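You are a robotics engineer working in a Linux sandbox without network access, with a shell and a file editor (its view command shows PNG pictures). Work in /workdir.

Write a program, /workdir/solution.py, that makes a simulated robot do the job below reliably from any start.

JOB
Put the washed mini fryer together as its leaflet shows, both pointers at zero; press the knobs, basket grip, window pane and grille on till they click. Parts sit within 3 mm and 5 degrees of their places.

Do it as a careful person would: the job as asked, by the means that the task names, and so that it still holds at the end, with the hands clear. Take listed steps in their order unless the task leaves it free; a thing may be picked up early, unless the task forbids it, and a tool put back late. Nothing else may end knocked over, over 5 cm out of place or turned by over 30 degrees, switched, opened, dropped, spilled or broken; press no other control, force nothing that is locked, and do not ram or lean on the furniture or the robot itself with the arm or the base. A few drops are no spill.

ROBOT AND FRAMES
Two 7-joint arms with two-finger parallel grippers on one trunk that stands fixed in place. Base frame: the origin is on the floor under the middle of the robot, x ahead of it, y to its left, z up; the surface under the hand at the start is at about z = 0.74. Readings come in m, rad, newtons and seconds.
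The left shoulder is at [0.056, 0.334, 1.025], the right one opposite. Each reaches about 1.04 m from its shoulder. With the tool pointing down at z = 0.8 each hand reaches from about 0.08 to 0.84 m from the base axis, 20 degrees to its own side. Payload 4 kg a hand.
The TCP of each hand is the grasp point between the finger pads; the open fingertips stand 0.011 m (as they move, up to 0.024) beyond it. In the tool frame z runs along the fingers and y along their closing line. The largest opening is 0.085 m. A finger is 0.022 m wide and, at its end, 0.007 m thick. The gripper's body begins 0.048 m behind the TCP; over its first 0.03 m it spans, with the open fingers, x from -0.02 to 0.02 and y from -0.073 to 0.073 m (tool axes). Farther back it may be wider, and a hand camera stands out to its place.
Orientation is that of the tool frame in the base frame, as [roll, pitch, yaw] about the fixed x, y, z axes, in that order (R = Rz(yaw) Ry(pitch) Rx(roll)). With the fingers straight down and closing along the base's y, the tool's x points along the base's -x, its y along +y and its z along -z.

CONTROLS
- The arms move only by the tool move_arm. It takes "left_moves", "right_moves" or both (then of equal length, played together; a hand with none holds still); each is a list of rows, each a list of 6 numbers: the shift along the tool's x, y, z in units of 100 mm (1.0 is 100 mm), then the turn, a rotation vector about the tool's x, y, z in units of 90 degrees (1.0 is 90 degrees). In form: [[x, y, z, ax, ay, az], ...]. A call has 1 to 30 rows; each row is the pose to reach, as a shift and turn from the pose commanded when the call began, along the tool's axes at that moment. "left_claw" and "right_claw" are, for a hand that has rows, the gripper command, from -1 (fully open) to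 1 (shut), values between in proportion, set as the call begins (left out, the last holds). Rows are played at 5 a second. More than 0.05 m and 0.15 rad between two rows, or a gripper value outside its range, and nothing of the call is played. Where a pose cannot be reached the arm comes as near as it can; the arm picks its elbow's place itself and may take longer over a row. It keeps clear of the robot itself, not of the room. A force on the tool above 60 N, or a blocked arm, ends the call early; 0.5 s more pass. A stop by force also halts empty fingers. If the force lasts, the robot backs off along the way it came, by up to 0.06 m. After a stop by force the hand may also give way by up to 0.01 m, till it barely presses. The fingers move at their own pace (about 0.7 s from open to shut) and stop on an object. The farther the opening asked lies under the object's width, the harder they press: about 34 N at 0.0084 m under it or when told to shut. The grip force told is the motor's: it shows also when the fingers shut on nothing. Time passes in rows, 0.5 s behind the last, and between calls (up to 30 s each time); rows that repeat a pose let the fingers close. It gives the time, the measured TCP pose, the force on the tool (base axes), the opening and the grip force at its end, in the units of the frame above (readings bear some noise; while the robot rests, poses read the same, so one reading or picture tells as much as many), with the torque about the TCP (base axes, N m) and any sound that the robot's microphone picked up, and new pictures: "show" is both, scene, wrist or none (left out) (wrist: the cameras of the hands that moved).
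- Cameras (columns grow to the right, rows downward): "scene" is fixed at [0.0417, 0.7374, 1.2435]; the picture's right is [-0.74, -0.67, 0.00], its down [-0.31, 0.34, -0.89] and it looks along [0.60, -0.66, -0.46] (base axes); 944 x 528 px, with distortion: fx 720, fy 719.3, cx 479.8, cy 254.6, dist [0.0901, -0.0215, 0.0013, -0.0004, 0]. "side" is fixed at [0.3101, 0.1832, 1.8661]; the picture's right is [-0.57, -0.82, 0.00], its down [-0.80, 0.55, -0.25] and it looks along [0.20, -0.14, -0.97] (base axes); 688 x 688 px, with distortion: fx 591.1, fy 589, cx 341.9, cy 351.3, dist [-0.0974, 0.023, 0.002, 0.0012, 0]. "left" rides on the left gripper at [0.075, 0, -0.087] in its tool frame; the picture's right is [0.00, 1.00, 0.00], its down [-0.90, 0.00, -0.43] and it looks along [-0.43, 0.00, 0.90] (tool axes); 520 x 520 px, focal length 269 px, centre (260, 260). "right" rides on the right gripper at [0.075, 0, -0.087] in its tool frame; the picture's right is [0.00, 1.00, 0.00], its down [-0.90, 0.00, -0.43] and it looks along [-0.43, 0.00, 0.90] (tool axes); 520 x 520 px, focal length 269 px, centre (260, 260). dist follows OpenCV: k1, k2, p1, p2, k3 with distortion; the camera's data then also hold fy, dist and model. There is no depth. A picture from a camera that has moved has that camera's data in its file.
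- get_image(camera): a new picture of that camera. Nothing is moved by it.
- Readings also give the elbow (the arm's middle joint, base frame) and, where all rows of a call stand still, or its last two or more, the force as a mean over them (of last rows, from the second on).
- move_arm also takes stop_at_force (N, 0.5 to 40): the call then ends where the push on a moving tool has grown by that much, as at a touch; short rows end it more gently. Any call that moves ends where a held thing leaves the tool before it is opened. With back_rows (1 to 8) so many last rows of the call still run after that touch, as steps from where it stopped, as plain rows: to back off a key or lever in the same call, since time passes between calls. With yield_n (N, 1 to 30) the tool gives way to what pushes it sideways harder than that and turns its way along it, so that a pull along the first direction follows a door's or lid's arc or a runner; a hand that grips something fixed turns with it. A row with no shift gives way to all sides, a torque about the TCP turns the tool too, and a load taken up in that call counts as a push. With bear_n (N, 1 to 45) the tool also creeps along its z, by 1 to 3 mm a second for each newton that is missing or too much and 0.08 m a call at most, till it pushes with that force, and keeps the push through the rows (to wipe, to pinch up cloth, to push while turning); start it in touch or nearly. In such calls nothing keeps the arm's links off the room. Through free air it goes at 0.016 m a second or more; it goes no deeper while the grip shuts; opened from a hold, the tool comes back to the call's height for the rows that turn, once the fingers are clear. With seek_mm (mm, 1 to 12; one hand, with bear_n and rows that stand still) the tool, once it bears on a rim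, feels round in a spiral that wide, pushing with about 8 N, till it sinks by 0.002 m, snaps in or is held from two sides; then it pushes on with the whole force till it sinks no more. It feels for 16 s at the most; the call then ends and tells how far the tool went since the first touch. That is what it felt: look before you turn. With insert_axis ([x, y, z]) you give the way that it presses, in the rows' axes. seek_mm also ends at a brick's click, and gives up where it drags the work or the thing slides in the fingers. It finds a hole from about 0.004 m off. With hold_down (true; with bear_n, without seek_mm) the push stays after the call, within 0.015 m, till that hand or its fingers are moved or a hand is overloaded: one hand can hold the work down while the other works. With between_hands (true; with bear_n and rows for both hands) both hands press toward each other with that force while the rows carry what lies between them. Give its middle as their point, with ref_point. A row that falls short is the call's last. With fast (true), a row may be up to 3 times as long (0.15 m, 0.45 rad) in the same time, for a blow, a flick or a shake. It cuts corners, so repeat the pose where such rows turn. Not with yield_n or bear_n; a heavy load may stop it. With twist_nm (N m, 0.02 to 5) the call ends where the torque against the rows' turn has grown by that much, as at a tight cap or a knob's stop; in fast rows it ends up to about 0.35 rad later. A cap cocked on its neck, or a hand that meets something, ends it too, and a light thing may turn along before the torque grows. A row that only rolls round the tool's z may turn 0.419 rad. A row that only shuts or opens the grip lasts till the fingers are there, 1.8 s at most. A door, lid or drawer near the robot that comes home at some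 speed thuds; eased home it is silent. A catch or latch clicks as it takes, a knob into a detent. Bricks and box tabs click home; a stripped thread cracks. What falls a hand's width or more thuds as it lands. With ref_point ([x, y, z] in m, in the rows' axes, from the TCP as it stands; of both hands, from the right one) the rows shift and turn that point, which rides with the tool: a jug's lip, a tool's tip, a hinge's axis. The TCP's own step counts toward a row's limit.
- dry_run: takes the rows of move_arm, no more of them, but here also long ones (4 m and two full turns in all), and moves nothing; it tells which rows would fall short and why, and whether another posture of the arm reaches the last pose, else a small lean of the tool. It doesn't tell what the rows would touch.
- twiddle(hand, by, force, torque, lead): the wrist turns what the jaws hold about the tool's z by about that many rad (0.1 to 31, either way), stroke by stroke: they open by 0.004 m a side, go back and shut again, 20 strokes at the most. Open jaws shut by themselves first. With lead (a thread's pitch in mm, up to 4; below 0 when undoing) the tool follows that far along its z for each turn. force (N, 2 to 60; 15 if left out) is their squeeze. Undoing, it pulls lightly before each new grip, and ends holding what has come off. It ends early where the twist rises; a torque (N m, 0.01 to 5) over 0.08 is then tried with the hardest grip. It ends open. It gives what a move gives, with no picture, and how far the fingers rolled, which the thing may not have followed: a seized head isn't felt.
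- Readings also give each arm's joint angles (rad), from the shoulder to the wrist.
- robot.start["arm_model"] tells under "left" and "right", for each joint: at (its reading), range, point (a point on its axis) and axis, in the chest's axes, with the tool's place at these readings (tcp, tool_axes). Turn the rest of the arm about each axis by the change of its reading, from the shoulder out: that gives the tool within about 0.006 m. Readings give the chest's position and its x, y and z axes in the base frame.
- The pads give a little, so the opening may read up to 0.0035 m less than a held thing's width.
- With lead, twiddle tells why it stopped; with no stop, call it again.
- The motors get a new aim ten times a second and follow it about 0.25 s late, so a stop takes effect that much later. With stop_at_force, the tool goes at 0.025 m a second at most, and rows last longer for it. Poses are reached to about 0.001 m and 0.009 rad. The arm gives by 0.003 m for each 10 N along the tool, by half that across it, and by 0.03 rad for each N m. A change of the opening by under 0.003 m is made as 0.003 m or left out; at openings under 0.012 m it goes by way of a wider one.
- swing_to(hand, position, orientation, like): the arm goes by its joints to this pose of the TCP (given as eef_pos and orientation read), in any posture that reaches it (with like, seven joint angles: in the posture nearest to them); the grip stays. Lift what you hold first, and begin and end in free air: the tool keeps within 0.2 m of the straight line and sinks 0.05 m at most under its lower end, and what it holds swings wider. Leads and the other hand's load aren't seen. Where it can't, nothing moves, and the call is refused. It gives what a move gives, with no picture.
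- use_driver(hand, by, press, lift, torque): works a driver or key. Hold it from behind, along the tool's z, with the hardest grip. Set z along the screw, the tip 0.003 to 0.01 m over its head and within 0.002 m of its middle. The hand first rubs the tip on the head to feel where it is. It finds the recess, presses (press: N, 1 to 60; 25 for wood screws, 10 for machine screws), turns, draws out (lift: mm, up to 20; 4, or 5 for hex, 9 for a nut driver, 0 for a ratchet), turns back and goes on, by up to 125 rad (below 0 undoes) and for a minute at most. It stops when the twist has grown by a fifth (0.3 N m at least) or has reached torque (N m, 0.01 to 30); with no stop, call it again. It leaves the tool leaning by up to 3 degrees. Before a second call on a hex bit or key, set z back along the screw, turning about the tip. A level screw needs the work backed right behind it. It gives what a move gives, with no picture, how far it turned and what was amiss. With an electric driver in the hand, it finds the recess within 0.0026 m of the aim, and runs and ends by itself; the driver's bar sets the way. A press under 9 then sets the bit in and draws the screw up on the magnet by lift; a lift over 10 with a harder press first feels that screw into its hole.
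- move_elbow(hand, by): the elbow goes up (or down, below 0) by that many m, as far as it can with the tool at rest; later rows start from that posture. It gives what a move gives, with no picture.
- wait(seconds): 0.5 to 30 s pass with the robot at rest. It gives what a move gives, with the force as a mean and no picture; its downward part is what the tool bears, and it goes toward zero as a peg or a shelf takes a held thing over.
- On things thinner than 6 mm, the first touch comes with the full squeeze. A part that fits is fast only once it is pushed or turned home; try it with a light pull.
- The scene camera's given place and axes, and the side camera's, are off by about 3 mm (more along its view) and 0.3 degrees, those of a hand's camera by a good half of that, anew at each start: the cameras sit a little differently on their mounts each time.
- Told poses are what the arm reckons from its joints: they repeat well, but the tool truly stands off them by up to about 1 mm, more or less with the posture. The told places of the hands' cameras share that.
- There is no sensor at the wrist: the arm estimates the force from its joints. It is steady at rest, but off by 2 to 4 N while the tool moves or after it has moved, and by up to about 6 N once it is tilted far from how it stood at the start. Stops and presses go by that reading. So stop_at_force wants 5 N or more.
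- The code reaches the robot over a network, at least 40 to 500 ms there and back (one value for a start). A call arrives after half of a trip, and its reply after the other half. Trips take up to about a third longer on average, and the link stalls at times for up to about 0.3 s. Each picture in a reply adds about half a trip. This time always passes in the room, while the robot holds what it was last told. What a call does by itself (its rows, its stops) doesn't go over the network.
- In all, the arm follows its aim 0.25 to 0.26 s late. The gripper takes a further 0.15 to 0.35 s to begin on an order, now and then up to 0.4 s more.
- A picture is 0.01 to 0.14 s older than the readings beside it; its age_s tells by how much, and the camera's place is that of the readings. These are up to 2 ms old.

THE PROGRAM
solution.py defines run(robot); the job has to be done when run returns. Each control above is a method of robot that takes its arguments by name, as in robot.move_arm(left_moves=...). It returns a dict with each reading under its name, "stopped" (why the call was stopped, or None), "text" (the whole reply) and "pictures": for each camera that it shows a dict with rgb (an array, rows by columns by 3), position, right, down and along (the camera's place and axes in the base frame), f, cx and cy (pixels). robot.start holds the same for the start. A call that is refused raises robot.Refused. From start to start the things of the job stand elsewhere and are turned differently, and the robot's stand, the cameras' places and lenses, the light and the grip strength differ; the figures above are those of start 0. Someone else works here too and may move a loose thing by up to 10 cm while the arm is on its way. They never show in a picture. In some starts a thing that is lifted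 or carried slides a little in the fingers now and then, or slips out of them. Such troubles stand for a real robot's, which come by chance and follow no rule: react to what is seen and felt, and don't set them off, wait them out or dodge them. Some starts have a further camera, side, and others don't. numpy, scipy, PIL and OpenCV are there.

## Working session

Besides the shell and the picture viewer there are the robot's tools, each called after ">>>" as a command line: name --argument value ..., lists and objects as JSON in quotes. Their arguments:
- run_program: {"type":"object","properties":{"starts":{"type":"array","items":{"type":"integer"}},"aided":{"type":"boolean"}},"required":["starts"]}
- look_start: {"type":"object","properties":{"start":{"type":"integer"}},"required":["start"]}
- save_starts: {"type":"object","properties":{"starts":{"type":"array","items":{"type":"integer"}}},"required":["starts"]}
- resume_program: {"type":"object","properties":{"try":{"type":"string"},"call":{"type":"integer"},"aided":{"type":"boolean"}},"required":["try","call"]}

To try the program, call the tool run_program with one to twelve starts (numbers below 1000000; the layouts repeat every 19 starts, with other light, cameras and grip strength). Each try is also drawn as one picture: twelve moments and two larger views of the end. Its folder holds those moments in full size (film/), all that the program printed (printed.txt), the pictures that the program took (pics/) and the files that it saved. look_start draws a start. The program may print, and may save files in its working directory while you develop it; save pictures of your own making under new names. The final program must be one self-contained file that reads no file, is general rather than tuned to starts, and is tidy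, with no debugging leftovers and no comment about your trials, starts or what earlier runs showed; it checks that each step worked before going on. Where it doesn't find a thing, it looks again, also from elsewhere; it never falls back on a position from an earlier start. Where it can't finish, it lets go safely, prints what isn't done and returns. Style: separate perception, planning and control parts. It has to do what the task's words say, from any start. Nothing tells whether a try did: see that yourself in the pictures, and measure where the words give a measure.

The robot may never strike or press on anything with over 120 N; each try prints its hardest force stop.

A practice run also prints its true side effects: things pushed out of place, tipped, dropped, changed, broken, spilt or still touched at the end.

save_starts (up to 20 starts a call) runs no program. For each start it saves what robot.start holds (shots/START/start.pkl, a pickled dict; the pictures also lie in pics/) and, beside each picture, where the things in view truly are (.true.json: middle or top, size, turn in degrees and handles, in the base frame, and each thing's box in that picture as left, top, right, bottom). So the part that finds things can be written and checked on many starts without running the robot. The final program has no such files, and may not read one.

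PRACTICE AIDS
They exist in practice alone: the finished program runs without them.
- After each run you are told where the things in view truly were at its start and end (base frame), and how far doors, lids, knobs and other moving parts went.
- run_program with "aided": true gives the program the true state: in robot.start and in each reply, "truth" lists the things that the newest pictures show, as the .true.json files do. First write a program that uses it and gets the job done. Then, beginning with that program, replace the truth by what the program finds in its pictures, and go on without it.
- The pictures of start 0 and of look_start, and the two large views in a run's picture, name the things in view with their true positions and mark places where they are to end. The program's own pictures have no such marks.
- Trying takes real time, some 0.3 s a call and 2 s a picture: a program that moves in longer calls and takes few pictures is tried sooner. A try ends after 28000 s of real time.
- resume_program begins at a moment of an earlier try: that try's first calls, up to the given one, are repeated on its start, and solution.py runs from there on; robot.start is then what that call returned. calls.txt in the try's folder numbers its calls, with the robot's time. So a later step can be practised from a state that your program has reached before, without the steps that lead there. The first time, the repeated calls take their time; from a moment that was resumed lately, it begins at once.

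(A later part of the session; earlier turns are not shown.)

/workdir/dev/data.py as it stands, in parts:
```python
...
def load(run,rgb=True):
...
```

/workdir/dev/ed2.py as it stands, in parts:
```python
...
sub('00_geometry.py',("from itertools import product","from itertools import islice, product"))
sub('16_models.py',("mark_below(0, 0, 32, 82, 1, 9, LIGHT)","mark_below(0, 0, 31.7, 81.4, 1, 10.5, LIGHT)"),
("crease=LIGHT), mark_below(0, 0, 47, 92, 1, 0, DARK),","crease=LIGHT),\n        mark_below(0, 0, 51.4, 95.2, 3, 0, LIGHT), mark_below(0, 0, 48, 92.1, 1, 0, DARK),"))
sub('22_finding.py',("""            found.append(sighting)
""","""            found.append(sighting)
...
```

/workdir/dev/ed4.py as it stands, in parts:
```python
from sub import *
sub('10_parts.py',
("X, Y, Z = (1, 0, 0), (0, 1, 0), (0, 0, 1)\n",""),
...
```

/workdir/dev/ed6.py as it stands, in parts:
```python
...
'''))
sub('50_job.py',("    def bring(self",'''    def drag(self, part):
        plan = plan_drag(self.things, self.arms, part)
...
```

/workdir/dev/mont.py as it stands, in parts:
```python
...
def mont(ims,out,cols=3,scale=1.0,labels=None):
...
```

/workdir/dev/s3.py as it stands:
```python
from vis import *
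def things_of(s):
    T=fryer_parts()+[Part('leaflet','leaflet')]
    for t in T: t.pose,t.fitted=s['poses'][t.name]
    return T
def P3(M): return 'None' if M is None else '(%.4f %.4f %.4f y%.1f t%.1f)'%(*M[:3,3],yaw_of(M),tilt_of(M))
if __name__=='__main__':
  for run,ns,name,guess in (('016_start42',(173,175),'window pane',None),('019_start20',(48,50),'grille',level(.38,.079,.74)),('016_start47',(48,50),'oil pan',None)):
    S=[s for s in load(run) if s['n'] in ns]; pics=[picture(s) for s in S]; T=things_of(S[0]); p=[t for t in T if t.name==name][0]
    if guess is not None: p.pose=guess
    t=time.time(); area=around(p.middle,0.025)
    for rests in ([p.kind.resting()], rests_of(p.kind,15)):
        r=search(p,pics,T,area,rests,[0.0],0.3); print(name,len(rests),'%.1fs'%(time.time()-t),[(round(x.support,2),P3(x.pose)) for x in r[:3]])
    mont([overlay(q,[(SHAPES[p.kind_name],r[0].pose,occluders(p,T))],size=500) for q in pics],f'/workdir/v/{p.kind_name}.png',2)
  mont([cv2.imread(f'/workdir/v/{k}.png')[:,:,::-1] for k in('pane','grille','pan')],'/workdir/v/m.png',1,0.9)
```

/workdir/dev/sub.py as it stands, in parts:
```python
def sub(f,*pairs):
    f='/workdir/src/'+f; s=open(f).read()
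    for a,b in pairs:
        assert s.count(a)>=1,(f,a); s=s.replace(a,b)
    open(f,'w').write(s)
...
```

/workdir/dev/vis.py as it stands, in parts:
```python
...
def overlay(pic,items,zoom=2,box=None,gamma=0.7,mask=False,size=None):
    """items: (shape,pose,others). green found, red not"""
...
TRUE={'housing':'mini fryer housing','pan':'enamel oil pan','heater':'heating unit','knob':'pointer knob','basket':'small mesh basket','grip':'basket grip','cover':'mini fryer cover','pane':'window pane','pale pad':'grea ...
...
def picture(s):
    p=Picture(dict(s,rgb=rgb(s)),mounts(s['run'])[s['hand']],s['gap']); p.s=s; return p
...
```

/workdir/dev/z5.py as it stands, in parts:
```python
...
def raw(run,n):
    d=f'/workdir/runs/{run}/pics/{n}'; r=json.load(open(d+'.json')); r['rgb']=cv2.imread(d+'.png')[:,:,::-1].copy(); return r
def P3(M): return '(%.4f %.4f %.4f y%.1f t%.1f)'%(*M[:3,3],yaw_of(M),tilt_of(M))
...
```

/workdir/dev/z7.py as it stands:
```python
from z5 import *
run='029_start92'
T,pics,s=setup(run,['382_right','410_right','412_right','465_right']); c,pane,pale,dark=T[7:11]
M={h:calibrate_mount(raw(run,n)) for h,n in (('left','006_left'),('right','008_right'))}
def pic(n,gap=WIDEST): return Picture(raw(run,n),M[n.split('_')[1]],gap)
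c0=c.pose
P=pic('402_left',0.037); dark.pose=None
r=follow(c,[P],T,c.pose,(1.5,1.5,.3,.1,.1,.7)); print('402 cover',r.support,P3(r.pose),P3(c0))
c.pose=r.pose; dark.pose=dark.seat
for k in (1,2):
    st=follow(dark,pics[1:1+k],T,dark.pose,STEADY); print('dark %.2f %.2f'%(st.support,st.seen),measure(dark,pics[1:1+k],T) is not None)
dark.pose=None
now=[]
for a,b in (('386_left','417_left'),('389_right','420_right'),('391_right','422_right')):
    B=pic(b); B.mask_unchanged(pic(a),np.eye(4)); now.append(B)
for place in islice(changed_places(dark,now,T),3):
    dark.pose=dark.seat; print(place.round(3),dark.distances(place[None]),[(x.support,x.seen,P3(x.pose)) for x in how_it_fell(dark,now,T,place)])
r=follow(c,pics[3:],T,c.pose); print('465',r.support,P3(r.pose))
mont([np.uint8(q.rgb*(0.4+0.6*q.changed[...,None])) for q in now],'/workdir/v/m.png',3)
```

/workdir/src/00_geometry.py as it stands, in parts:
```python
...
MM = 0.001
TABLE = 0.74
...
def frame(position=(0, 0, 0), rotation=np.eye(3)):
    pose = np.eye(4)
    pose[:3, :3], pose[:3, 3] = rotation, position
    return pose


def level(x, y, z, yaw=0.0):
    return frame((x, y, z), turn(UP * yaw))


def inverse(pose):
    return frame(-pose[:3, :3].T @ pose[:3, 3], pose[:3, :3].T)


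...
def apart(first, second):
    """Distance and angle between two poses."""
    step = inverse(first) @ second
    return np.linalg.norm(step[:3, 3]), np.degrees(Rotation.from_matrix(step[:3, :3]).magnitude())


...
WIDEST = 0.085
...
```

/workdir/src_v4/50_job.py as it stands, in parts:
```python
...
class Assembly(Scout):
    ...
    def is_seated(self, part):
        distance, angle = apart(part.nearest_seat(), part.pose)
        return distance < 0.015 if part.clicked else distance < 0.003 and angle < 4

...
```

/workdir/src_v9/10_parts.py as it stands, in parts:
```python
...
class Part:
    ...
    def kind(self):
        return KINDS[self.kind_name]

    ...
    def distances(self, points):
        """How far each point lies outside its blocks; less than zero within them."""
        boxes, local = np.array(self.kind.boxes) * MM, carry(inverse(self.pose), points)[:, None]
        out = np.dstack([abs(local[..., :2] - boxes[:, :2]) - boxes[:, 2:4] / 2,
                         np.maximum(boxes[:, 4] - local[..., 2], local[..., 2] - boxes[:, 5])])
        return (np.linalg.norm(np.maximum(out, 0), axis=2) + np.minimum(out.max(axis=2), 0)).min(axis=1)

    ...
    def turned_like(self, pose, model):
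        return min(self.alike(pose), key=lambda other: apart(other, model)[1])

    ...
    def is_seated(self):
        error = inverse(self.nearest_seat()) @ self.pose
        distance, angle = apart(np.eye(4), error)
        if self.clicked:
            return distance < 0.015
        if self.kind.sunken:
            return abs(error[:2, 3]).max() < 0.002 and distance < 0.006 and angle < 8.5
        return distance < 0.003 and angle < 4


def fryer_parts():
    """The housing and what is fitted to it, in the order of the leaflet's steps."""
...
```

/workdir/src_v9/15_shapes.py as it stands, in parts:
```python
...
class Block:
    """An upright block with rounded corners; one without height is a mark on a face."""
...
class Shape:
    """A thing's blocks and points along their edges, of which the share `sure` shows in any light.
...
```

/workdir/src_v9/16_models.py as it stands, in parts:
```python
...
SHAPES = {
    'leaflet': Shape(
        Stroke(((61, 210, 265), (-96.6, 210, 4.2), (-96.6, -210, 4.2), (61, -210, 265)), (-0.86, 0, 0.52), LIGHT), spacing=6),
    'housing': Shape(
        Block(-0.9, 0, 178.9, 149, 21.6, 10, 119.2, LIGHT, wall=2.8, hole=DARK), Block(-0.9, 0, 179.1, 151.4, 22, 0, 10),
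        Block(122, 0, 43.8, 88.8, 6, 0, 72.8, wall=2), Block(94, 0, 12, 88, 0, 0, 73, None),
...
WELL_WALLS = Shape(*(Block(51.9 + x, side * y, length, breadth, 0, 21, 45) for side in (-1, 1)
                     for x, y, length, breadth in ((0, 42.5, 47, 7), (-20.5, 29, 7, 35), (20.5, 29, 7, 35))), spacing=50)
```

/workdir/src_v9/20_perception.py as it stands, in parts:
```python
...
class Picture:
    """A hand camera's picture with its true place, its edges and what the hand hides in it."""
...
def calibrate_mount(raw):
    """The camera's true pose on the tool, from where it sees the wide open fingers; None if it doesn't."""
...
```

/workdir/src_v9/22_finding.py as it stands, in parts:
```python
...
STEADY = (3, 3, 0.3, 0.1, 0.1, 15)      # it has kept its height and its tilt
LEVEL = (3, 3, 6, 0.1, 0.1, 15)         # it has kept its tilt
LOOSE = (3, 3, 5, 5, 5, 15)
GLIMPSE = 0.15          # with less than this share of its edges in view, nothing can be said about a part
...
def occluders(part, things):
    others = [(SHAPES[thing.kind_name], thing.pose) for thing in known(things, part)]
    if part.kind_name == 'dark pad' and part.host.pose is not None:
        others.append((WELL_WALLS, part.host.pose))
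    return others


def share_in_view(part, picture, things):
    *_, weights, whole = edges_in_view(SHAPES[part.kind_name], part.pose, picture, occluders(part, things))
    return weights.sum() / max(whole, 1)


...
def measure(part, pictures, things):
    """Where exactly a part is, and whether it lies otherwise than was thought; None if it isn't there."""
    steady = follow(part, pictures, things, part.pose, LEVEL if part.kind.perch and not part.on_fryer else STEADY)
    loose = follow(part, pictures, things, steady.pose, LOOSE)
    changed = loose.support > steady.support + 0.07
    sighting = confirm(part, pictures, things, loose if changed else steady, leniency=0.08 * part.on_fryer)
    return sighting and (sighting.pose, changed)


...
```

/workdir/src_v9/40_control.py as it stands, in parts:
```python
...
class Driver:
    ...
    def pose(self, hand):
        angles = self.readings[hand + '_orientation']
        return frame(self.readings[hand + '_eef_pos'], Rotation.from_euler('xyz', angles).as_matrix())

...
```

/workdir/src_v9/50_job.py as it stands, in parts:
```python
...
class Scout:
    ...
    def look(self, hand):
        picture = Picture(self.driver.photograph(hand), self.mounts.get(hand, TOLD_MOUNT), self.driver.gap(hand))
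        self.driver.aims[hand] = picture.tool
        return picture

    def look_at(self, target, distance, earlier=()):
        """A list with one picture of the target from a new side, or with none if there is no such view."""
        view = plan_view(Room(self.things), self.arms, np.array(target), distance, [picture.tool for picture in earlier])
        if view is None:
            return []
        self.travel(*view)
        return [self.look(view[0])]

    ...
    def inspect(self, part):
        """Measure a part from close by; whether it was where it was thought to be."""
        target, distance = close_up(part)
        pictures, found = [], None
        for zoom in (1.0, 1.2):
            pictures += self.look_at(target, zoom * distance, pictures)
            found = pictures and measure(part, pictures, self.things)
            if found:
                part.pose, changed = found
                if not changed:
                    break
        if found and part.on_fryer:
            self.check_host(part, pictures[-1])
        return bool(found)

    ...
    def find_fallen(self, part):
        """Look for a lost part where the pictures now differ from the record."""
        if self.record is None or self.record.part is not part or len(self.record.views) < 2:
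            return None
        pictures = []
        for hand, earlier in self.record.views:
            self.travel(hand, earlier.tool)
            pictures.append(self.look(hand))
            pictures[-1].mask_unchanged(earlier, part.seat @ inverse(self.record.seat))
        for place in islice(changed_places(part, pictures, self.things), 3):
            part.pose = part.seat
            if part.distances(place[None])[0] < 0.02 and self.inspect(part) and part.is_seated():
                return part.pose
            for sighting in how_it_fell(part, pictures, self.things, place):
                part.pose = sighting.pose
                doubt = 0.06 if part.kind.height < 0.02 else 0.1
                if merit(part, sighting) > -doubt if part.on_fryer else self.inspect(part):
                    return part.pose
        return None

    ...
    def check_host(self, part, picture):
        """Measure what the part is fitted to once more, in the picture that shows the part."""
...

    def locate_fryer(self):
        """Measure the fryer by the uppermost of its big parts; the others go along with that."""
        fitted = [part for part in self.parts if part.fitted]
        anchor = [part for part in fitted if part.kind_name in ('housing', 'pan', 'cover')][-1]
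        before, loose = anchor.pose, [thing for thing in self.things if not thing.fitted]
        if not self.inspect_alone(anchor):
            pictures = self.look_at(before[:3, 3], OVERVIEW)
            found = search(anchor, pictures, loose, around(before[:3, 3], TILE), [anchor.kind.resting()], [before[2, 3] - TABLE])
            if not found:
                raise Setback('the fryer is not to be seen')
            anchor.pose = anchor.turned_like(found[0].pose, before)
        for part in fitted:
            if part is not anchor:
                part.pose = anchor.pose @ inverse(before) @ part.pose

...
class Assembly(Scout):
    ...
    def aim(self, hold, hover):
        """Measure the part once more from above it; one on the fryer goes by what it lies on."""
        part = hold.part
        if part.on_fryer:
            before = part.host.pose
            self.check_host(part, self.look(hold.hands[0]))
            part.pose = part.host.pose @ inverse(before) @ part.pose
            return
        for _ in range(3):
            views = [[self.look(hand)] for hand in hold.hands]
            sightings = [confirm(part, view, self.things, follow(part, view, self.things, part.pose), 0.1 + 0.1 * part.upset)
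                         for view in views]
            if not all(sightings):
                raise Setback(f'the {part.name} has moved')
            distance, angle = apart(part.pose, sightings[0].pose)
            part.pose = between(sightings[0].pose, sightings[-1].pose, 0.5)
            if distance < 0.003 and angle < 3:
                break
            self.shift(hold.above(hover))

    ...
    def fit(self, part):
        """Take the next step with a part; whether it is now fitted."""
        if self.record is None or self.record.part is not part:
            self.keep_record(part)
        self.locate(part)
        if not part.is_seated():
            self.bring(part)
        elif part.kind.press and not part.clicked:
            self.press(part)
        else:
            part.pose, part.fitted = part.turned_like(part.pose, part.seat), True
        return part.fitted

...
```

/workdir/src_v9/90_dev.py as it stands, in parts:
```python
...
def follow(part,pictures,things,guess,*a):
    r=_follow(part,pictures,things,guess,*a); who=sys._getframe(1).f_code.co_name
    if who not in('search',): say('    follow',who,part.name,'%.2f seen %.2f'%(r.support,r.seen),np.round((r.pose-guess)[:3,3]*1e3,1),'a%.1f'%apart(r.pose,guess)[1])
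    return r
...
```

```bash
cd /workdir/dev; python - <<'E'
from sub import *
sub('50_job.py',
("""            pictures += self.look_at(target, zoom * distance, pictures)
            found = pictures and measure(part, pictures, self.things)
""","""            pictures += self.look_at(target, zoom * distance, pictures)
            if pictures and part.kind.sunken and part.on_fryer:
                self.go_by_host(part, pictures[-1])
            found = pictures and measure(part, pictures, self.things)
"""),
("""    def locate_fryer(self):
""","""    def go_by_host(self, part, picture):
        \"\"\"Measure what the part lies on and shift the part along with that.\"\"\"
        before = part.host.pose
        self.check_host(part, picture)
        part.pose = part.host.pose @ inverse(before) @ part.pose

    def locate_fryer(self):
"""),
("""            before = part.host.pose
            self.check_host(part, self.look(hold.hands[0]))
            part.pose = part.host.pose @ inverse(before) @ part.pose
            return
""","""            self.go_by_host(part, self.look(hold.hands[0]))
            return
"""),
("part.distances(place[None])[0] < 0.02 and self.inspect","part.distances(place[None])[0] < 0.03 and self.inspect"))
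sub('16_models.py',("((0, 42.5, 47, 7), (-20.5, 29, 7, 35), (20.5, 29, 7, 35))","((0, 42, 47, 8), (-20, 29, 8, 35), (20, 29, 8, 35))"))
E
cat > z8.py <<'E'
from s3 import *
import glob,sys,copy
NEW=WELL_WALLS
OLD=Shape(*(Block(51.9 + x, side * y, length, breadth, 0, 21, 45) for side in (-1, 1) for x, y, length, breadth in ((0, 42.5, 47, 7), (-20.5, 29, 7, 35), (20.5, 29, 7, 35))), spacing=50)
def host(p,pic,T):
    h=p.host
    if share_in_view(h,pic,T)>GLIMPSE:
        s=follow(h,[pic],T,h.pose,(1.5,1.5,.3,.1,.1,.7))
        if s.support>.55: h.pose=s.pose
        return s.support
def trial(s,new,d=np.zeros(3)):
    import vis,s3
    for m in (vis,): m.WELL_WALLS=NEW if new else OLD
    T=things_of(s); p=[t for t in T if t.name==s['part']][0]; pic=picture(s); hs=None
    p.pose=frame(d)@p.pose; p.host.pose=frame(d)@p.host.pose
    if new:
        b=p.host.pose; hs=host(p,pic,T); p.pose=p.host.pose@inverse(b)@p.pose
    r=measure(p,[pic],T)
    if not r: return '-' if hs is None or hs>.4 else 'H'
    p.pose=r[0]; host(p,pic,T)
    return ('S' if p.is_seated() else 'n')+('c' if r[1] else '')
rng=np.random.default_rng(1)
for r in sorted(glob.glob('/workdir/runs/0[12][0-9]_*'))[int(sys.argv[1])::2]:
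    run=r.split('/')[-1]
    if int(run[:3])<19 or not os.path.exists(r+'/shots.pkl'): continue
    try: S=load(run)
    except Exception as e: print(run,'skip'); continue
    for s in S:
        if s['part'] in('grease filter pad','charcoal filter pad') and s['why'].startswith('look_at<inspect'):
            T=things_of(s); p=[t for t in T if t.name==s['part']][0]
            if p.pose is None or not p.on_fryer: continue
            tr=[(t['centre'],t['tilt']) for t in s['truth'] if t['name']==TRUE[p.kind_name]]
            ds=[np.array([2.2*np.cos(a),2.2*np.sin(a),0])*MM for a in rng.uniform(0,6.3,2)]
            print(run,s['n'],p.kind_name,'old',trial(s,0),[trial(s,0,d) for d in ds],'new',trial(s,1),[trial(s,1,d) for d in ds],tr,flush=True)
E
(timeout 500 python z8.py 0 > /tmp/a0.txt 2>&1 & timeout 500 python z8.py 1 > /tmp/a1.txt 2>&1; wait); cat /tmp/a0.txt /tmp/a1.txt | tr -d "'"
```

```text
020_start53 327 pale pad old S [S, S] new S [S, S] [([0.647, -0.05, 0.881], 0)]
020_start53 391 dark pad old S [S, S] new S [S, S] [([0.647, -0.05, 0.888], 0)]
022_start68 347 pale pad old S [Sc, S] new S [S, S] []
022_start68 365 dark pad old S [n, S] new S [S, S] []
022_start70 215 pale pad old Sc [S, S] new S [S, S] []
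022_start70 217 pale pad old S [S, S] new S [S, S] []
022_start70 259 dark pad old Sc [nc, Sc] new Sc [Sc, Sc] []
022_start70 261 dark pad old S [n, -] new S [S, S] []
022_start72 251 pale pad old S [S, S] new S [S, S] []
022_start72 285 dark pad old S [S, S] new S [S, S] []
022_start74 208 pale pad old S [S, S] new S [S, S] []
022_start74 226 dark pad old S [S, S] new S [S, S] []
023_start104 509 pale pad old - [-, -] new - [-, -] [([0.65, -0.048, 0.889], 26)]
023_start104 511 pale pad old - [-, n] new - [-, -] [([0.65, -0.048, 0.889], 26)]
023_start104 560 pale pad old - [-, -] new - [-, -] [([0.647, -0.022, 0.892], 15)]
023_start104 562 pale pad old - [-, -] new - [-, -] [([0.647, -0.022, 0.892], 15)]
023_start104 591 pale pad old S [S, S] new S [S, S] [([0.648, -0.048, 0.881], 0)]
023_start104 628 dark pad old - [-, -] new - [-, -] [([0.634, -0.034, 0.896], 0)]
023_start104 630 dark pad old - [-, -] new - [-, -] [([0.634, -0.034, 0.896], 0)]
023_start104 648 dark pad old - [-, -] new - [-, -] [([0.634, -0.034, 0.896], 0)]
023_start104 650 dark pad old - [-, -] new - [-, -] [([0.634, -0.034, 0.896], 0)]
023_start104 668 dark pad old - [-, -] new - [-, -] [([0.634, -0.034, 0.896], 0)]
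023_start104 670 dark pad old - [-, -] new - [-, -] [([0.634, -0.034, 0.896], 0)]
023_start104 688 dark pad old - [-, -] new - [-, -] [([0.634, -0.034, 0.896], 0)]
023_start104 690 dark pad old - [-, -] new - [-, -] [([0.634, -0.034, 0.896], 0)]
023_start104 708 dark pad old - [-, -] new - [-, -] [([0.634, -0.034, 0.896], 0)]
023_start104 710 dark pad old - [-, -] new - [-, -] [([0.634, -0.034, 0.896], 0)]
023_start104 728 dark pad old - [-, -] new - [-, -] [([0.634, -0.034, 0.896], 0)]
023_start104 730 dark pad old - [-, -] new - [-, -] [([0.634, -0.034, 0.896], 0)]
023_start104 748 dark pad old - [-, -] new - [-, -] [([0.634, -0.034, 0.896], 0)]
023_start104 750 dark pad old - [-, -] new - [-, -] [([0.634, -0.034, 0.896], 0)]
023_start104 768 dark pad old - [-, -] new - [-, -] [([0.634, -0.034, 0.896], 0)]
023_start104 770 dark pad old - [-, -] new - [-, -] [([0.634, -0.034, 0.896], 0)]
023_start104 788 dark pad old - [-, -] new - [-, -] [([0.634, -0.034, 0.896], 0)]
023_start104 790 dark pad old - [-, -] new - [-, -] [([0.634, -0.034, 0.896], 0)]
023_start104 808 dark pad old - [-, -] new - [-, -] [([0.634, -0.034, 0.896], 0)]
023_start104 810 dark pad old - [-, -] new - [-, -] [([0.634, -0.034, 0.896], 0)]
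023_start104 828 dark pad old - [-, -] new - [-, -] [([0.634, -0.034, 0.896], 0)]
023_start104 830 dark pad old - [-, -] new - [-, -] [([0.634, -0.034, 0.896], 0)]
023_start104 849 dark pad old - [-, -] new - [-, -] [([0.634, -0.034, 0.896], 0)]
023_start104 851 dark pad old - [-, -] new - [-, -] [([0.634, -0.034, 0.896], 0)]
023_start104 869 dark pad old - [-, -] new - [-, -] [([0.634, -0.034, 0.896], 0)]
023_start104 871 dark pad old - [-, -] new - [-, -] [([0.634, -0.034, 0.896], 0)]
023_start104 889 dark pad old - [-, -] new - [-, -] [([0.634, -0.034, 0.896], 0)]
023_start104 891 dark pad old - [-, -] new - [-, -] [([0.634, -0.034, 0.896], 0)]
023_start104 909 dark pad old - [-, -] new - [-, -] [([0.634, -0.034, 0.896], 0)]
023_start104 911 dark pad old - [-, -] new - [-, -] [([0.634, -0.034, 0.896], 0)]
023_start106 410 pale pad old - [-, nc] new - [-, -] [([0.635, -0.041, 0.896], 0)]
023_start106 412 pale pad old - [-, nc] new nc [nc, nc] [([0.635, -0.041, 0.896], 0)]
024_start76 293 pale pad old S [S, S] new S [S, S] []
024_start76 331 dark pad old S [n, n] new S [S, S] []
024_start78 290 pale pad old S [S, S] new S [S, S] []
024_start78 328 dark pad old S [n, S] new S [S, S] []
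024_start80 297 pale pad old Sc [S, S] new S [S, S] []
024_start80 299 pale pad old S [S, S] new S [S, S] []
024_start80 340 dark pad old S [Sc, S] new Sc [Sc, S] []
024_start82 313 pale pad old S [S, S] new S [S, S] []
024_start82 391 dark pad old S [n, n] new S [S, S] []
020_start54 438 pale pad old S [S, S] new S [S, S] [([0.645, -0.053, 0.881], 0)]
020_start54 456 dark pad old S [S, S] new S [S, S] [([0.645, -0.051, 0.888], 0)]
022_start71 216 pale pad old S [S, S] new S [S, S] []
022_start71 234 dark pad old S [n, S] new S [S, S] []
022_start73 234 pale pad old S [Sc, S] new Sc [Sc, Sc] []
022_start73 252 dark pad old S [S, S] new S [S, S] []
023_start101 554 pale pad old Sc [S, S] new Sc [Sc, Sc] [([0.647, -0.05, 0.881], 0)]
023_start101 556 pale pad old S [S, S] new S [S, S] [([0.647, -0.05, 0.881], 0)]
023_start101 647 dark pad old Sc [Sc, S] new Sc [Sc, Sc] [([0.645, -0.051, 0.893], 168)]
023_start101 649 dark pad old S [n, n] new S [S, S] [([0.645, -0.051, 0.893], 168)]
024_start77 300 pale pad old S [S, S] new S [S, S] []
024_start77 326 dark pad old S [Sc, -] new S [S, S] []
024_start79 282 pale pad old S [S, S] new S [S, S] []
024_start79 308 dark pad old S [-, S] new S [S, S] []
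024_start81 293 pale pad old S [S, S] new S [S, S] []
024_start81 319 dark pad old S [S, n] new S [S, S] []
024_start83 284 pale pad old S [S, S] new Sc [Sc, Sc] []
024_start83 310 dark pad old Sc [-, -] new Sc [nc, Sc] []
024_start83 312 dark pad old S [Sc, S] new S [S, S] []
```

```bash
cd /workdir/dev; cat > z9.py <<'E'
from s3 import *
import glob,sys,collections
R=collections.defaultdict(list)
for r in sorted(glob.glob('/workdir/runs/02[02-6]_*'))[int(sys.argv[1])::2]:
    run=r.split('/')[-1]
    try: S=load(run)
    except Exception as e: continue
    for a,s in zip(S,S[1:]):
        if s['why'].startswith('look_at<inspect<') and not a['why'].startswith('look_at<inspect<locate') and s['part']:
            T=things_of(s); p=[t for t in T if t.name==s['part']][0]
            if p.pose is None or (p.host and not p.on_fryer and not a['why'].startswith('keep_record')): continue
            pic=picture(s); st=follow(p,[pic],T,p.pose,LEVEL if p.kind.perch and not p.on_fryer else STEADY)
            m=st.support-SHAPES[p.kind_name].sure+0.08*p.on_fryer
            R[p.kind_name,bool(p.on_fryer)].append((round(float(m),2),run[4:]+':%d'%s['n']))
pickle.dump(dict(R),open('/tmp/R%s.pkl'%sys.argv[1],'wb'))
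E
(timeout 500 python z9.py 0 & timeout 500 python z9.py 1; wait); python - <<'E'
import pickle,collections,numpy as np
R=collections.defaultdict(list)
for i in '01':
    for k,v in pickle.load(open(f'/tmp/R{i}.pkl','rb')).items(): R[k]+=v
for k in sorted(R):
    v=sorted(R[k]); print(k,len(v),'median',np.median([a for a,b in v]),v[:5])
E
sed -i 's/^dark.pose=None$/dark.pose=None/' z7.py
```

```text
('basket', False) 20 median 0.18 [(-0.59, 'start109:438'), (0.1, 'start101:242'), (0.15, 'start119:108'), (0.16, 'start104:286'), (0.16, 'start111:220')]
('basket', True) 29 median 0.21 [(-0.27, 'start123:262'), (0.08, 'start49:180'), (0.08, 'start68:235'), (0.11, 'start113:405'), (0.14, 'start70:132')]
('cover', False) 17 median 0.16 [(-0.58, 'start113:446'), (0.12, 'start76:203'), (0.13, 'start105:232'), (0.14, 'start101:297'), (0.15, 'start111:311')]
('cover', True) 27 median 0.24 [(-0.47, 'start100:581'), (0.15, 'start70:174'), (0.16, 'start68:304'), (0.19, 'start113:502'), (0.19, 'start75:193')]
('dark pad', False) 10 median 0.18 [(0.16, 'start101:568'), (0.18, 'start104:602'), (0.18, 'start76:304'), (0.18, 'start77:311'), (0.18, 'start78:301')]
('dark pad', True) 48 median -0.185 [(-0.23, 'start104:871'), (-0.22, 'start104:630'), (-0.22, 'start104:650'), (-0.22, 'start104:851'), (-0.22, 'start104:891')]
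('grille', False) 9 median 0.2 [(0.12, 'start78:338'), (0.14, 'start76:341'), (0.15, 'start81:329'), (0.19, 'start83:324'), (0.2, 'start79:318')]
('grille', True) 16 median 0.24 [(0.16, 'start68:421'), (0.19, 'start78:359'), (0.21, 'start76:371'), (0.21, 'start83:353'), (0.22, 'start101:710')]
('grip', False) 17 median 0.15 [(0.1, 'start101:268'), (0.14, 'start104:312'), (0.15, 'start100:440'), (0.15, 'start105:203'), (0.15, 'start109:499')]
('grip', True) 46 median 0.18 [(0.12, 'start54:839'), (0.14, 'start100:530'), (0.16, 'start68:425'), (0.16, 'start69:166'), (0.16, 'start76:193')]
('heater', False) 32 median 0.18 [(-0.44, 'start100:76'), (-0.41, 'start105:61'), (0.14, 'start120:61'), (0.16, 'start118:61'), (0.16, 'start122:62')]
('heater', True) 46 median 0.315 [(-0.41, 'start116:117'), (-0.4, 'start122:97'), (-0.37, 'start116:119'), (-0.35, 'start122:99'), (-0.34, 'start115:165')]
('housing', False) 47 median 0.3 [(0.21, 'start55:21'), (0.23, 'start112:21'), (0.24, 'start49:35'), (0.25, 'start120:21'), (0.25, 'start68:36')]
('knob', False) 39 median 0.15 [(0.11, 'start101:212'), (0.12, 'start101:147'), (0.12, 'start105:148'), (0.12, 'start77:120'), (0.13, 'start111:149')]
('knob', True) 83 median 0.22 [(-0.54, 'start114:116'), (-0.52, 'start109:364'), (-0.48, 'start109:366'), (-0.45, 'start111:120'), (-0.39, 'start111:122')]
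('pale pad', False) 11 median 0.16 [(0.15, 'start101:381'), (0.16, 'start104:470'), (0.16, 'start77:285'), (0.16, 'start78:263'), (0.16, 'start79:267')]
('pale pad', True) 24 median 0.13 [(-0.26, 'start106:410'), (-0.17, 'start106:412'), (-0.1, 'start104:509'), (-0.1, 'start104:511'), (-0.1, 'start104:560')]
('pan', False) 32 median 0.27 [(0.23, 'start101:85'), (0.23, 'start117:47'), (0.23, 'start79:32'), (0.24, 'start100:47'), (0.24, 'start108:85')]
('pan', True) 47 median 0.2 [(0.14, 'start122:52'), (0.14, 'start55:42'), (0.16, 'start78:51'), (0.17, 'start112:50'), (0.17, 'start120:51')]
('pane', False) 12 median 0.18 [(0.16, 'start81:248'), (0.17, 'start104:410'), (0.17, 'start77:252'), (0.17, 'start80:236'), (0.17, 'start82:235')]
('pane', True) 48 median 0.27 [(0.02, 'start105:439'), (0.03, 'start105:329'), (0.07, 'start105:496'), (0.08, 'start105:477'), (0.09, 'start105:420')]
```

```bash
cd /workdir/dev; cat > z10.py <<'E'
from z5 import *
for r in sorted(glob.glob('/workdir/runs/02[89]_*')):
    run=r.split('/')[-1]; out=[]
    mount=calibrate_mount(raw(run,sorted(os.path.basename(f)[:-4] for f in glob.glob(r+'/pics/*_right.png'))[1]))
    for f in sorted(glob.glob(r+'/pics/*_right.json')):
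        P=json.load(open(f))['position']; n=os.path.basename(f)[:-5]
        if abs(P[0]-.664)<.006 and abs(P[1]+.05)<.005 and 1.069<P[2]<1.087:
            pic=Picture(raw(run,n),mount,WIDEST)
            T=fryer_parts(); T[0].pose=level(.5945,-.0505,TABLE)
            for p in T[1:-1]: p.pose=p.seat; p.fitted=True
            c=T[7]; s=follow(c,[pic],T,c.pose,(1.5,1.5,.3,.1,.1,.7)); c.pose=s.pose; res=[]
            for k in (9,10):
                for p in T[8:-1]: p.pose=p.seat
                if k==9: T[10].pose=None
                p=T[k]; st=follow(p,[pic],T,p.pose,STEADY); m=measure(p,[pic],T)
                if m: p.pose=m[0]; res.append('%s %.2f %s'%(p.kind_name,st.support,'S' if p.is_seated() else 'n'))
            out.append((n[:3],round(P[2],3),round(float(s.support),2),res))
    print(run,out,flush=True)
E
python z10.py | tr -d "'"
```

```text
028_start84 [(376, 1.073, 0.84, [pale pad 0.92 S]), (404, 1.079, 0.85, [dark pad 0.68 S]), (453, 1.079, 0.64, [])]
028_start85 [(400, 1.072, 0.8, [pale pad 0.85 S]), (427, 1.079, 0.77, [dark pad 0.99 S]), (459, 1.079, 0.65, [])]
028_start86 [(329, 1.071, 0.79, [pale pad 0.91 S]), (356, 1.079, 0.8, [dark pad 0.99 S]), (399, 1.08, 0.62, [])]
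028_start87 [(350, 1.073, 0.88, [pale pad 0.88 S]), (377, 1.08, 0.89, [dark pad 1.00 S]), (411, 1.08, 0.66, [])]
028_start88 [(317, 1.073, 0.85, [pale pad 0.93 S]), (359, 1.081, 0.84, [dark pad 0.99 S]), (398, 1.081, 0.64, [])]
028_start89 [(320, 1.073, 0.89, [pale pad 0.91 S]), (351, 1.081, 0.86, [dark pad 0.98 S]), (426, 1.077, 0.69, [])]
029_start90 [(322, 1.073, 0.89, [pale pad 0.86 S]), (350, 1.079, 0.89, [dark pad 0.96 S]), (392, 1.081, 0.66, [])]
029_start91 [(473, 1.073, 0.85, [pale pad 0.93 S]), (514, 1.08, 0.86, [dark pad 0.97 S]), (546, 1.08, 0.58, [])]
029_start92 [(382, 1.074, 0.87, [pale pad 0.94 S]), (410, 1.08, 0.88, [dark pad 0.99 S])]
029_start93 [(368, 1.073, 0.85, [pale pad 0.94 S]), (400, 1.08, 0.87, [dark pad 0.85 S]), (446, 1.079, 0.66, [])]
029_start94 [(356, 1.072, 0.9, [pale pad 0.94 S]), (397, 1.08, 0.86, [dark pad 0.99 S]), (428, 1.081, 0.68, [])]
029_start95 [(408, 1.073, 0.72, [pale pad 0.83 S]), (449, 1.08, 0.7, [dark pad 0.87 S]), (523, 1.08, 0.58, [])]
```

```bash
cd /workdir/dev; cat > z11.py <<'E'
from z5 import *
ims=[]
for run,n in (('028_start84','404_right'),('029_start93','400_right'),('029_start95','449_right'),('029_start92','410_right')):
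    r='/workdir/runs/'+run
    mount=calibrate_mount(raw(run,sorted(os.path.basename(f)[:-4] for f in glob.glob(r+'/pics/*_right.png'))[1]))
    pic=Picture(raw(run,n),mount,WIDEST)
    T=fryer_parts(); T[0].pose=level(.5945,-.0505,TABLE)
    for p in T[1:-1]: p.pose=p.seat; p.fitted=True
    c=T[7]; s=follow(c,[pic],T,c.pose,(1.5,1.5,.3,.1,.1,.7)); c.pose=s.pose
    for p in T[8:-1]: p.pose=p.seat
    p=T[10]; st=follow(p,[pic],T,p.pose,STEADY); lo=follow(p,[pic],T,st.pose,LOOSE); print(run,P3(c.pose),st.support,st.seen,P3(inverse(p.seat)@st.pose),lo.support,P3(inverse(p.seat)@lo.pose))
    ims.append(cv2.resize(overlay(pic,[(SHAPES['dark pad'],st.pose,occluders(p,T))],size=700),(700,420)))
mont(ims,'/workdir/v/m.png',2)
E
python z11.py && echo ok
```

```text
028_start84 (0.5928 -0.0494 0.8559 y-0.3 t0.1) 0.6848925905430556 0.4581972599714185 (0.0008 -0.0000 0.0001 y0.3 t0.0) 0.9913434218198814 (0.0008 -0.0000 0.0045 y-0.1 t1.4)
029_start93 (0.5942 -0.0470 0.8560 y-0.1 t0.2) 0.8469395306709091 0.4581972599714185 (0.0009 -0.0000 0.0001 y-0.7 t0.0) 0.9938818383302939 (0.0010 -0.0000 0.0034 y-0.7 t0.9)
029_start95 (0.5953 -0.0476 0.8553 y0.0 t0.1) 0.8694244664939826 0.4581972599714185 (0.0007 0.0000 0.0001 y-0.0 t0.0) 0.987851860108554 (0.0008 0.0000 0.0033 y-0.0 t0.8)
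029_start92 (0.5919 -0.0469 0.8559 y-0.2 t0.1) 0.9876689506791189 0.4581972599714185 (0.0009 -0.0000 0.0001 y0.3 t0.0) 0.9958690458190589 (0.0009 -0.0000 0.0015 y0.2 t0.4)
ok
```

View /workdir/v/m.png

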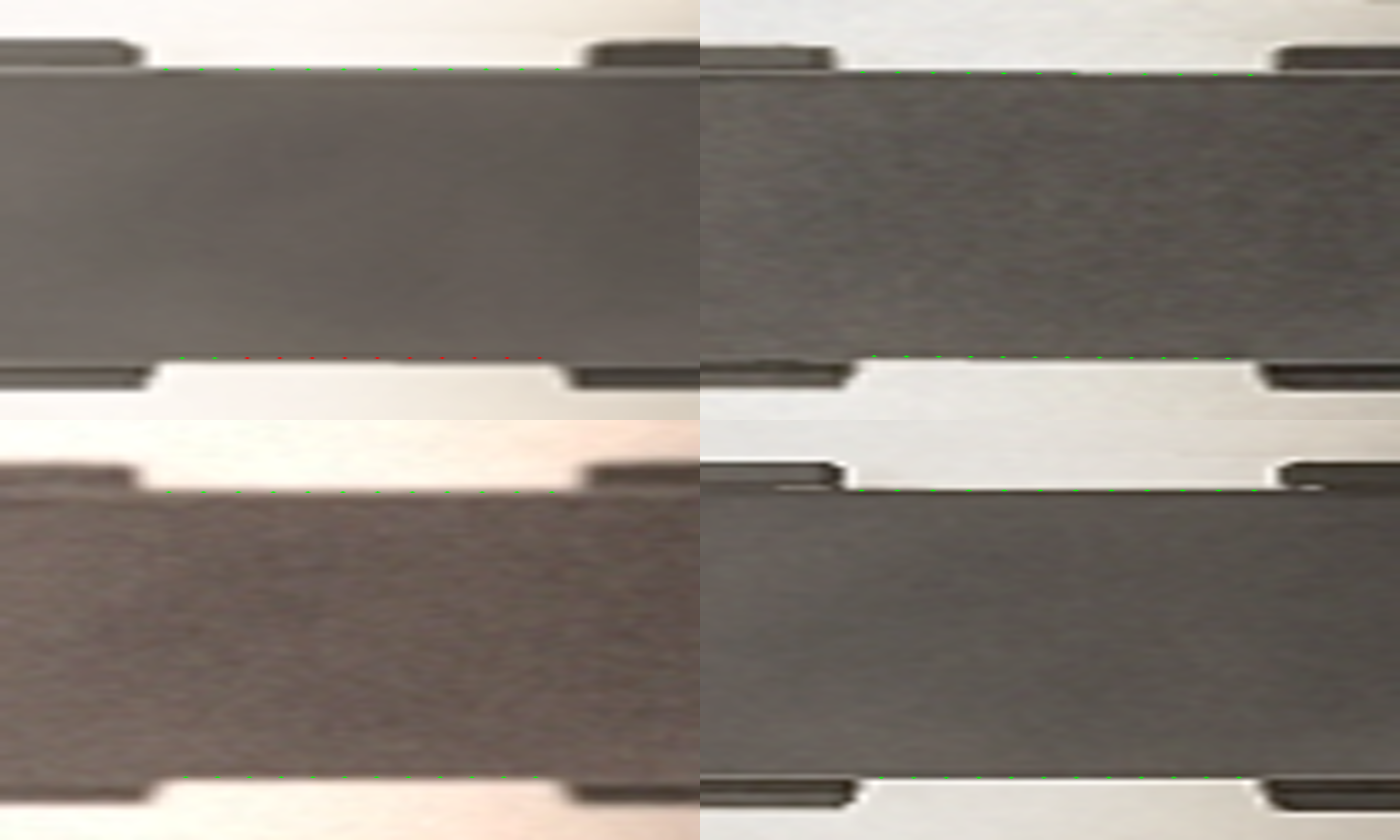

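```bash
cd /workdir/dev; cat > z12.py <<'E'
from z5 import *
out={9:[],10:[]}
for r in sorted(glob.glob('/workdir/runs/0[12]*_*')):
    run=r.split('/')[-1]
    if int(run[:3]) not in (14,16,22,24,28,29): continue
    fs=sorted(glob.glob(r+'/pics/*_right.png'))
    mount=calibrate_mount(raw(run,os.path.basename(fs[1])[:-4]))
    if mount is None: continue
    for f in sorted(glob.glob(r+'/pics/*_right.json')):
        P=json.load(open(f))['position']; n=os.path.basename(f)[:-5]
        if abs(P[0]-.664)<.012 and abs(P[1]+.05)<.02 and 1.06<P[2]<1.125:
            pic=Picture(raw(run,n),mount,WIDEST)
            T=fryer_parts(); T[0].pose=level(.5945,-.0505,TABLE)
            for p in T[1:-1]: p.pose=p.seat; p.fitted=True
            c=T[7]; s=follow(c,[pic],T,c.pose,(1.5,1.5,.3,.1,.1,.7)); c.pose=s.pose
            if s.support<.69: continue
            for k in (9,10):
                for p in T[8:-1]: p.pose=p.seat
                if k==9: T[10].pose=None
                p=T[k]; st=follow(p,[pic],T,p.pose,STEADY); m=measure(p,[pic],T)
                if m: p.pose=m[0]; e=inverse(p.seat)@p.pose; out[k].append((run[9:]+':'+n[:3],round(float(st.support),2),(e[:3,3]*1e3).round(1).tolist(),round(float(apart(p.seat,p.pose)[1]),1),'S' if p.is_seated() else 'NOT'))
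for k in out:
    print(k,len(out[k]))
    for x in sorted(out[k],key=lambda x:x[1])[:12]: print('  ',x)
    print('  max xy',np.abs([x[2] for x in out[k]]).max(axis=0),[x for x in out[k] if x[-1]!='S'])
E
timeout 550 python z12.py | tr -d "'"
```

```text
9 47
   (75:305, 0.65, [-5.5, -0.5, 3.9], 9.0, NOT)
   (82:357, 0.83, [0.8, 0.1, -2.1], 2.4, S)
   (95:408, 0.83, [-0.3, -0.2, -0.6], 0.6, S)
   (33:238, 0.85, [-0.0, 0.6, -0.7], 0.1, S)
   (34:280, 0.85, [-0.0, -0.3, -2.1], 1.9, S)
   (68:389, 0.85, [0.2, -0.5, -0.6], 0.1, S)
   (74:243, 0.85, [0.9, -0.4, -0.4], 0.2, S)
   (76:336, 0.85, [0.5, -0.5, -0.4], 0.6, S)
   (77:343, 0.85, [0.7, -0.4, -0.4], 0.3, S)
   (85:400, 0.85, [1.1, -0.5, -0.4], 0.2, S)
   (26:230, 0.86, [-0.3, -0.7, -0.7], 0.3, S)
   (29:238, 0.86, [0.8, -0.2, -0.4], 0.5, S)
  max xy [5.5 1.1 3.9] [(75:305, 0.65, [-5.5, -0.5, 3.9], 9.0, NOT)]
10 46
   (83:354, 0.56, [0.8, 0.0, 5.6], 1.2, S)
   (33:259, 0.58, [1.1, -2.6, 7.5], 0.8, NOT)
   (70:299, 0.65, [1.0, -0.0, 4.7], 1.2, S)
   (84:404, 0.68, [0.8, -0.0, 4.5], 1.4, S)
   (32:262, 0.72, [1.0, -0.0, 4.1], 0.9, S)
   (24:263, 0.74, [1.1, -0.0, 4.6], 0.6, S)
   (28:271, 0.8, [1.3, -3.0, 6.6], 0.7, NOT)
   (25:295, 0.85, [1.0, -3.0, 6.9], 1.6, NOT)
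   (70:429, 0.85, [0.8, -0.0, 3.9], 0.8, S)
   (93:400, 0.85, [1.0, -0.0, 3.4], 1.1, S)
   (34:314, 0.86, [1.0, -3.0, 3.9], 0.7, NOT)
   (95:449, 0.87, [0.8, 0.0, 3.3], 0.8, S)
  max xy [1.3 3.  7.5] [(25:295, 0.85, [1.0, -3.0, 6.9], 1.6, NOT), (28:271, 0.8, [1.3, -3.0, 6.6], 0.7, NOT), (33:259, 0.58, [1.1, -2.6, 7.5], 0.8, NOT), (34:314, 0.86, [1.0, -3.0, 3.9], 0.7, NOT)]
```

```bash
cd /workdir/dev; python - <<'E'
from sub import *
sub('22_finding.py',("LEVEL if part.kind.perch and not part.on_fryer else STEADY","LEVEL if part.kind.perch else STEADY"))
sub('10_parts.py',("< 0.002 and distance < 0.006 and angle < 8.5","< 0.002 and distance < 0.009 and angle < 8.5"))
sub('50_job.py',("""            part.pose, part.fitted = part.turned_like(part.pose, part.seat), True
""","""            part.pose = part.seat if part.kind.sunken else part.turned_like(part.pose, part.seat)
            part.fitted = True
"""))
E
sed -i 's/st=follow(p,\[pic\],T,p.pose,STEADY); m=measure/st=follow(p,[pic],T,p.pose,LEVEL); m=measure/' z12.py
(timeout 550 python z12.py > /tmp/a2.txt 2>&1 & timeout 500 python z8.py 0 > /tmp/a0.txt 2>&1; timeout 500 python z8.py 1 > /tmp/a1.txt 2>&1; wait); cat /tmp/a2.txt | tr -d "'"; cat /tmp/a0.txt /tmp/a1.txt | tr -d "'" | sed 's/old.*new/new/' | grep -v 'new S \[S, S\] \[\]' | awk '!/023_start104 [6-9][0-9][0-9] dark/ || /S|n[c ]/'
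```

```text
9 47
   (75:331, 0.66, [-5.7, -0.0, 8.3], 21.9, NOT)
   (77:343, 0.85, [0.6, -0.5, -1.1], 0.3, S)
   (70:252, 0.86, [0.7, -0.2, -0.6], 0.1, S)
   (74:243, 0.86, [0.9, -0.5, -1.2], 0.1, S)
   (70:254, 0.87, [0.9, -0.6, -0.1], 0.0, S)
   (70:276, 0.87, [0.8, -0.4, -0.0], 0.1, S)
   (70:278, 0.87, [0.9, -0.8, -0.6], 0.3, S)
   (76:336, 0.87, [0.4, -0.5, -1.1], 0.5, S)
   (85:400, 0.87, [1.1, -0.5, -1.0], 0.2, S)
   (95:408, 0.87, [-0.3, -0.2, -1.6], 0.5, S)
   (26:230, 0.88, [-0.4, -0.7, -1.6], 0.3, S)
   (33:238, 0.89, [-0.1, 0.6, -1.8], 0.1, S)
  max xy [5.7 0.9 8.3] [(75:331, 0.66, [-5.7, -0.0, 8.3], 21.9, NOT)]
10 46
   (70:301, 0.98, [-0.0, 0.0, 4.5], 0.0, S)
   (20:251, 0.99, [1.0, 0.0, 1.3], 0.1, S)
   (22:252, 0.99, [0.9, -0.0, 1.1], 0.0, S)
   (24:263, 0.99, [1.1, -0.0, 4.7], 0.1, S)
   (25:295, 0.99, [1.1, -0.0, 7.5], 0.3, S)
   (26:251, 0.99, [0.9, -0.0, -0.8], 0.2, S)
   (28:271, 0.99, [1.2, 0.0, 6.9], 0.5, S)
   (29:259, 0.99, [1.0, 0.0, 0.0], 0.1, S)
   (33:259, 0.99, [1.1, 0.0, 7.5], 0.4, S)
   (34:314, 0.99, [0.9, -0.0, 3.7], 0.4, S)
   (43:289, 0.99, [0.9, 0.0, 3.5], 0.3, S)
   (44:270, 0.99, [1.0, 0.0, 1.8], 0.2, S)
  max xy [1.2 3.  7.5] [(89:351, 0.99, [-0.3, -3.0, 1.3], 0.5, NOT)]
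020_start53 327 pale pad new S [S, S] [([0.647, -0.05, 0.881], 0)]
020_start53 391 dark pad new S [S, S] [([0.647, -0.05, 0.888], 0)]
023_start104 509 pale pad new - [-, -] [([0.65, -0.048, 0.889], 26)]
023_start104 511 pale pad new - [-, -] [([0.65, -0.048, 0.889], 26)]
023_start104 560 pale pad new - [-, -] [([0.647, -0.022, 0.892], 15)]
023_start104 562 pale pad new - [-, -] [([0.647, -0.022, 0.892], 15)]
023_start104 591 pale pad new S [S, S] [([0.648, -0.048, 0.881], 0)]
023_start106 410 pale pad new - [-, -] [([0.635, -0.041, 0.896], 0)]
023_start106 412 pale pad new nc [nc, nc] [([0.635, -0.041, 0.896], 0)]
020_start54 438 pale pad new S [S, S] [([0.645, -0.053, 0.881], 0)]
020_start54 456 dark pad new S [S, S] [([0.645, -0.051, 0.888], 0)]
023_start101 554 pale pad new S [S, S] [([0.647, -0.05, 0.881], 0)]
023_start101 556 pale pad new S [S, S] [([0.647, -0.05, 0.881], 0)]
023_start101 647 dark pad new S [S, S] [([0.645, -0.051, 0.893], 168)]
023_start101 649 dark pad new S [S, S] [([0.645, -0.051, 0.893], 168)]
```

```bash
cd /workdir/dev; python - <<'E'
from sub import *
sub('10_parts.py',("return abs(error[:2, 3]).max() < 0.002 and distance < 0.009 and angle < 8.5","return bool(np.all(abs(error[:3, 3]) < (0.002, 0.0035, 0.009))) and angle < 8.5"))
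E
timeout 550 python z12.py | tr -d "'" | grep max; cd ..; bash dev/mk.sh final; python -B -c "import solution"; diff final_v9.py solution.py; cp solution.py final_v10.py; cp -r src src_v10
```

```text
  max xy [5.7 0.9 8.3] [(75:331, 0.66, [-5.7, -0.0, 8.3], 21.9, NOT)]
  max xy [1.2 3.  7.5] []
367c367
<             return abs(error[:2, 3]).max() < 0.002 and distance < 0.006 and angle < 8.5
---
>             return bool(np.all(abs(error[:3, 3]) < (0.002, 0.0035, 0.009))) and angle < 8.5
609c609
<                      for x, y, length, breadth in ((0, 42.5, 47, 7), (-20.5, 29, 7, 35), (20.5, 29, 7, 35))), spacing=50)
---
>                      for x, y, length, breadth in ((0, 42, 47, 8), (-20, 29, 8, 35), (20, 29, 8, 35))), spacing=50)
932c932
<     steady = follow(part, pictures, things, part.pose, LEVEL if part.kind.perch and not part.on_fryer else STEADY)
---
>     steady = follow(part, pictures, things, part.pose, LEVEL if part.kind.perch else STEADY)
1754a1755,1756
>             if pictures and part.kind.sunken and part.on_fryer:
>                 self.go_by_host(part, pictures[-1])
1786c1788
<             if part.distances(place[None])[0] < 0.02 and self.inspect(part) and part.is_seated():
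---
>             if part.distances(place[None])[0] < 0.03 and self.inspect(part) and part.is_seated():
1840a1843,1848
>     def go_by_host(self, part, picture):
>         """Measure what the part lies on and shift the part along with that."""
>         before = part.host.pose
>         self.check_host(part, picture)
>         part.pose = part.host.pose @ inverse(before) @ part.pose
> 
1899,1901c1907
<             before = part.host.pose
<             self.check_host(part, self.look(hold.hands[0]))
<             part.pose = part.host.pose @ inverse(before) @ part.pose
---
>             self.go_by_host(part, self.look(hold.hands[0]))
2158c2164,2165
<             part.pose, part.fitted = part.turned_like(part.pose, part.seat), True
---
>             part.pose = part.seat if part.kind.sunken else part.turned_like(part.pose, part.seat)
>             part.fitted = True
```

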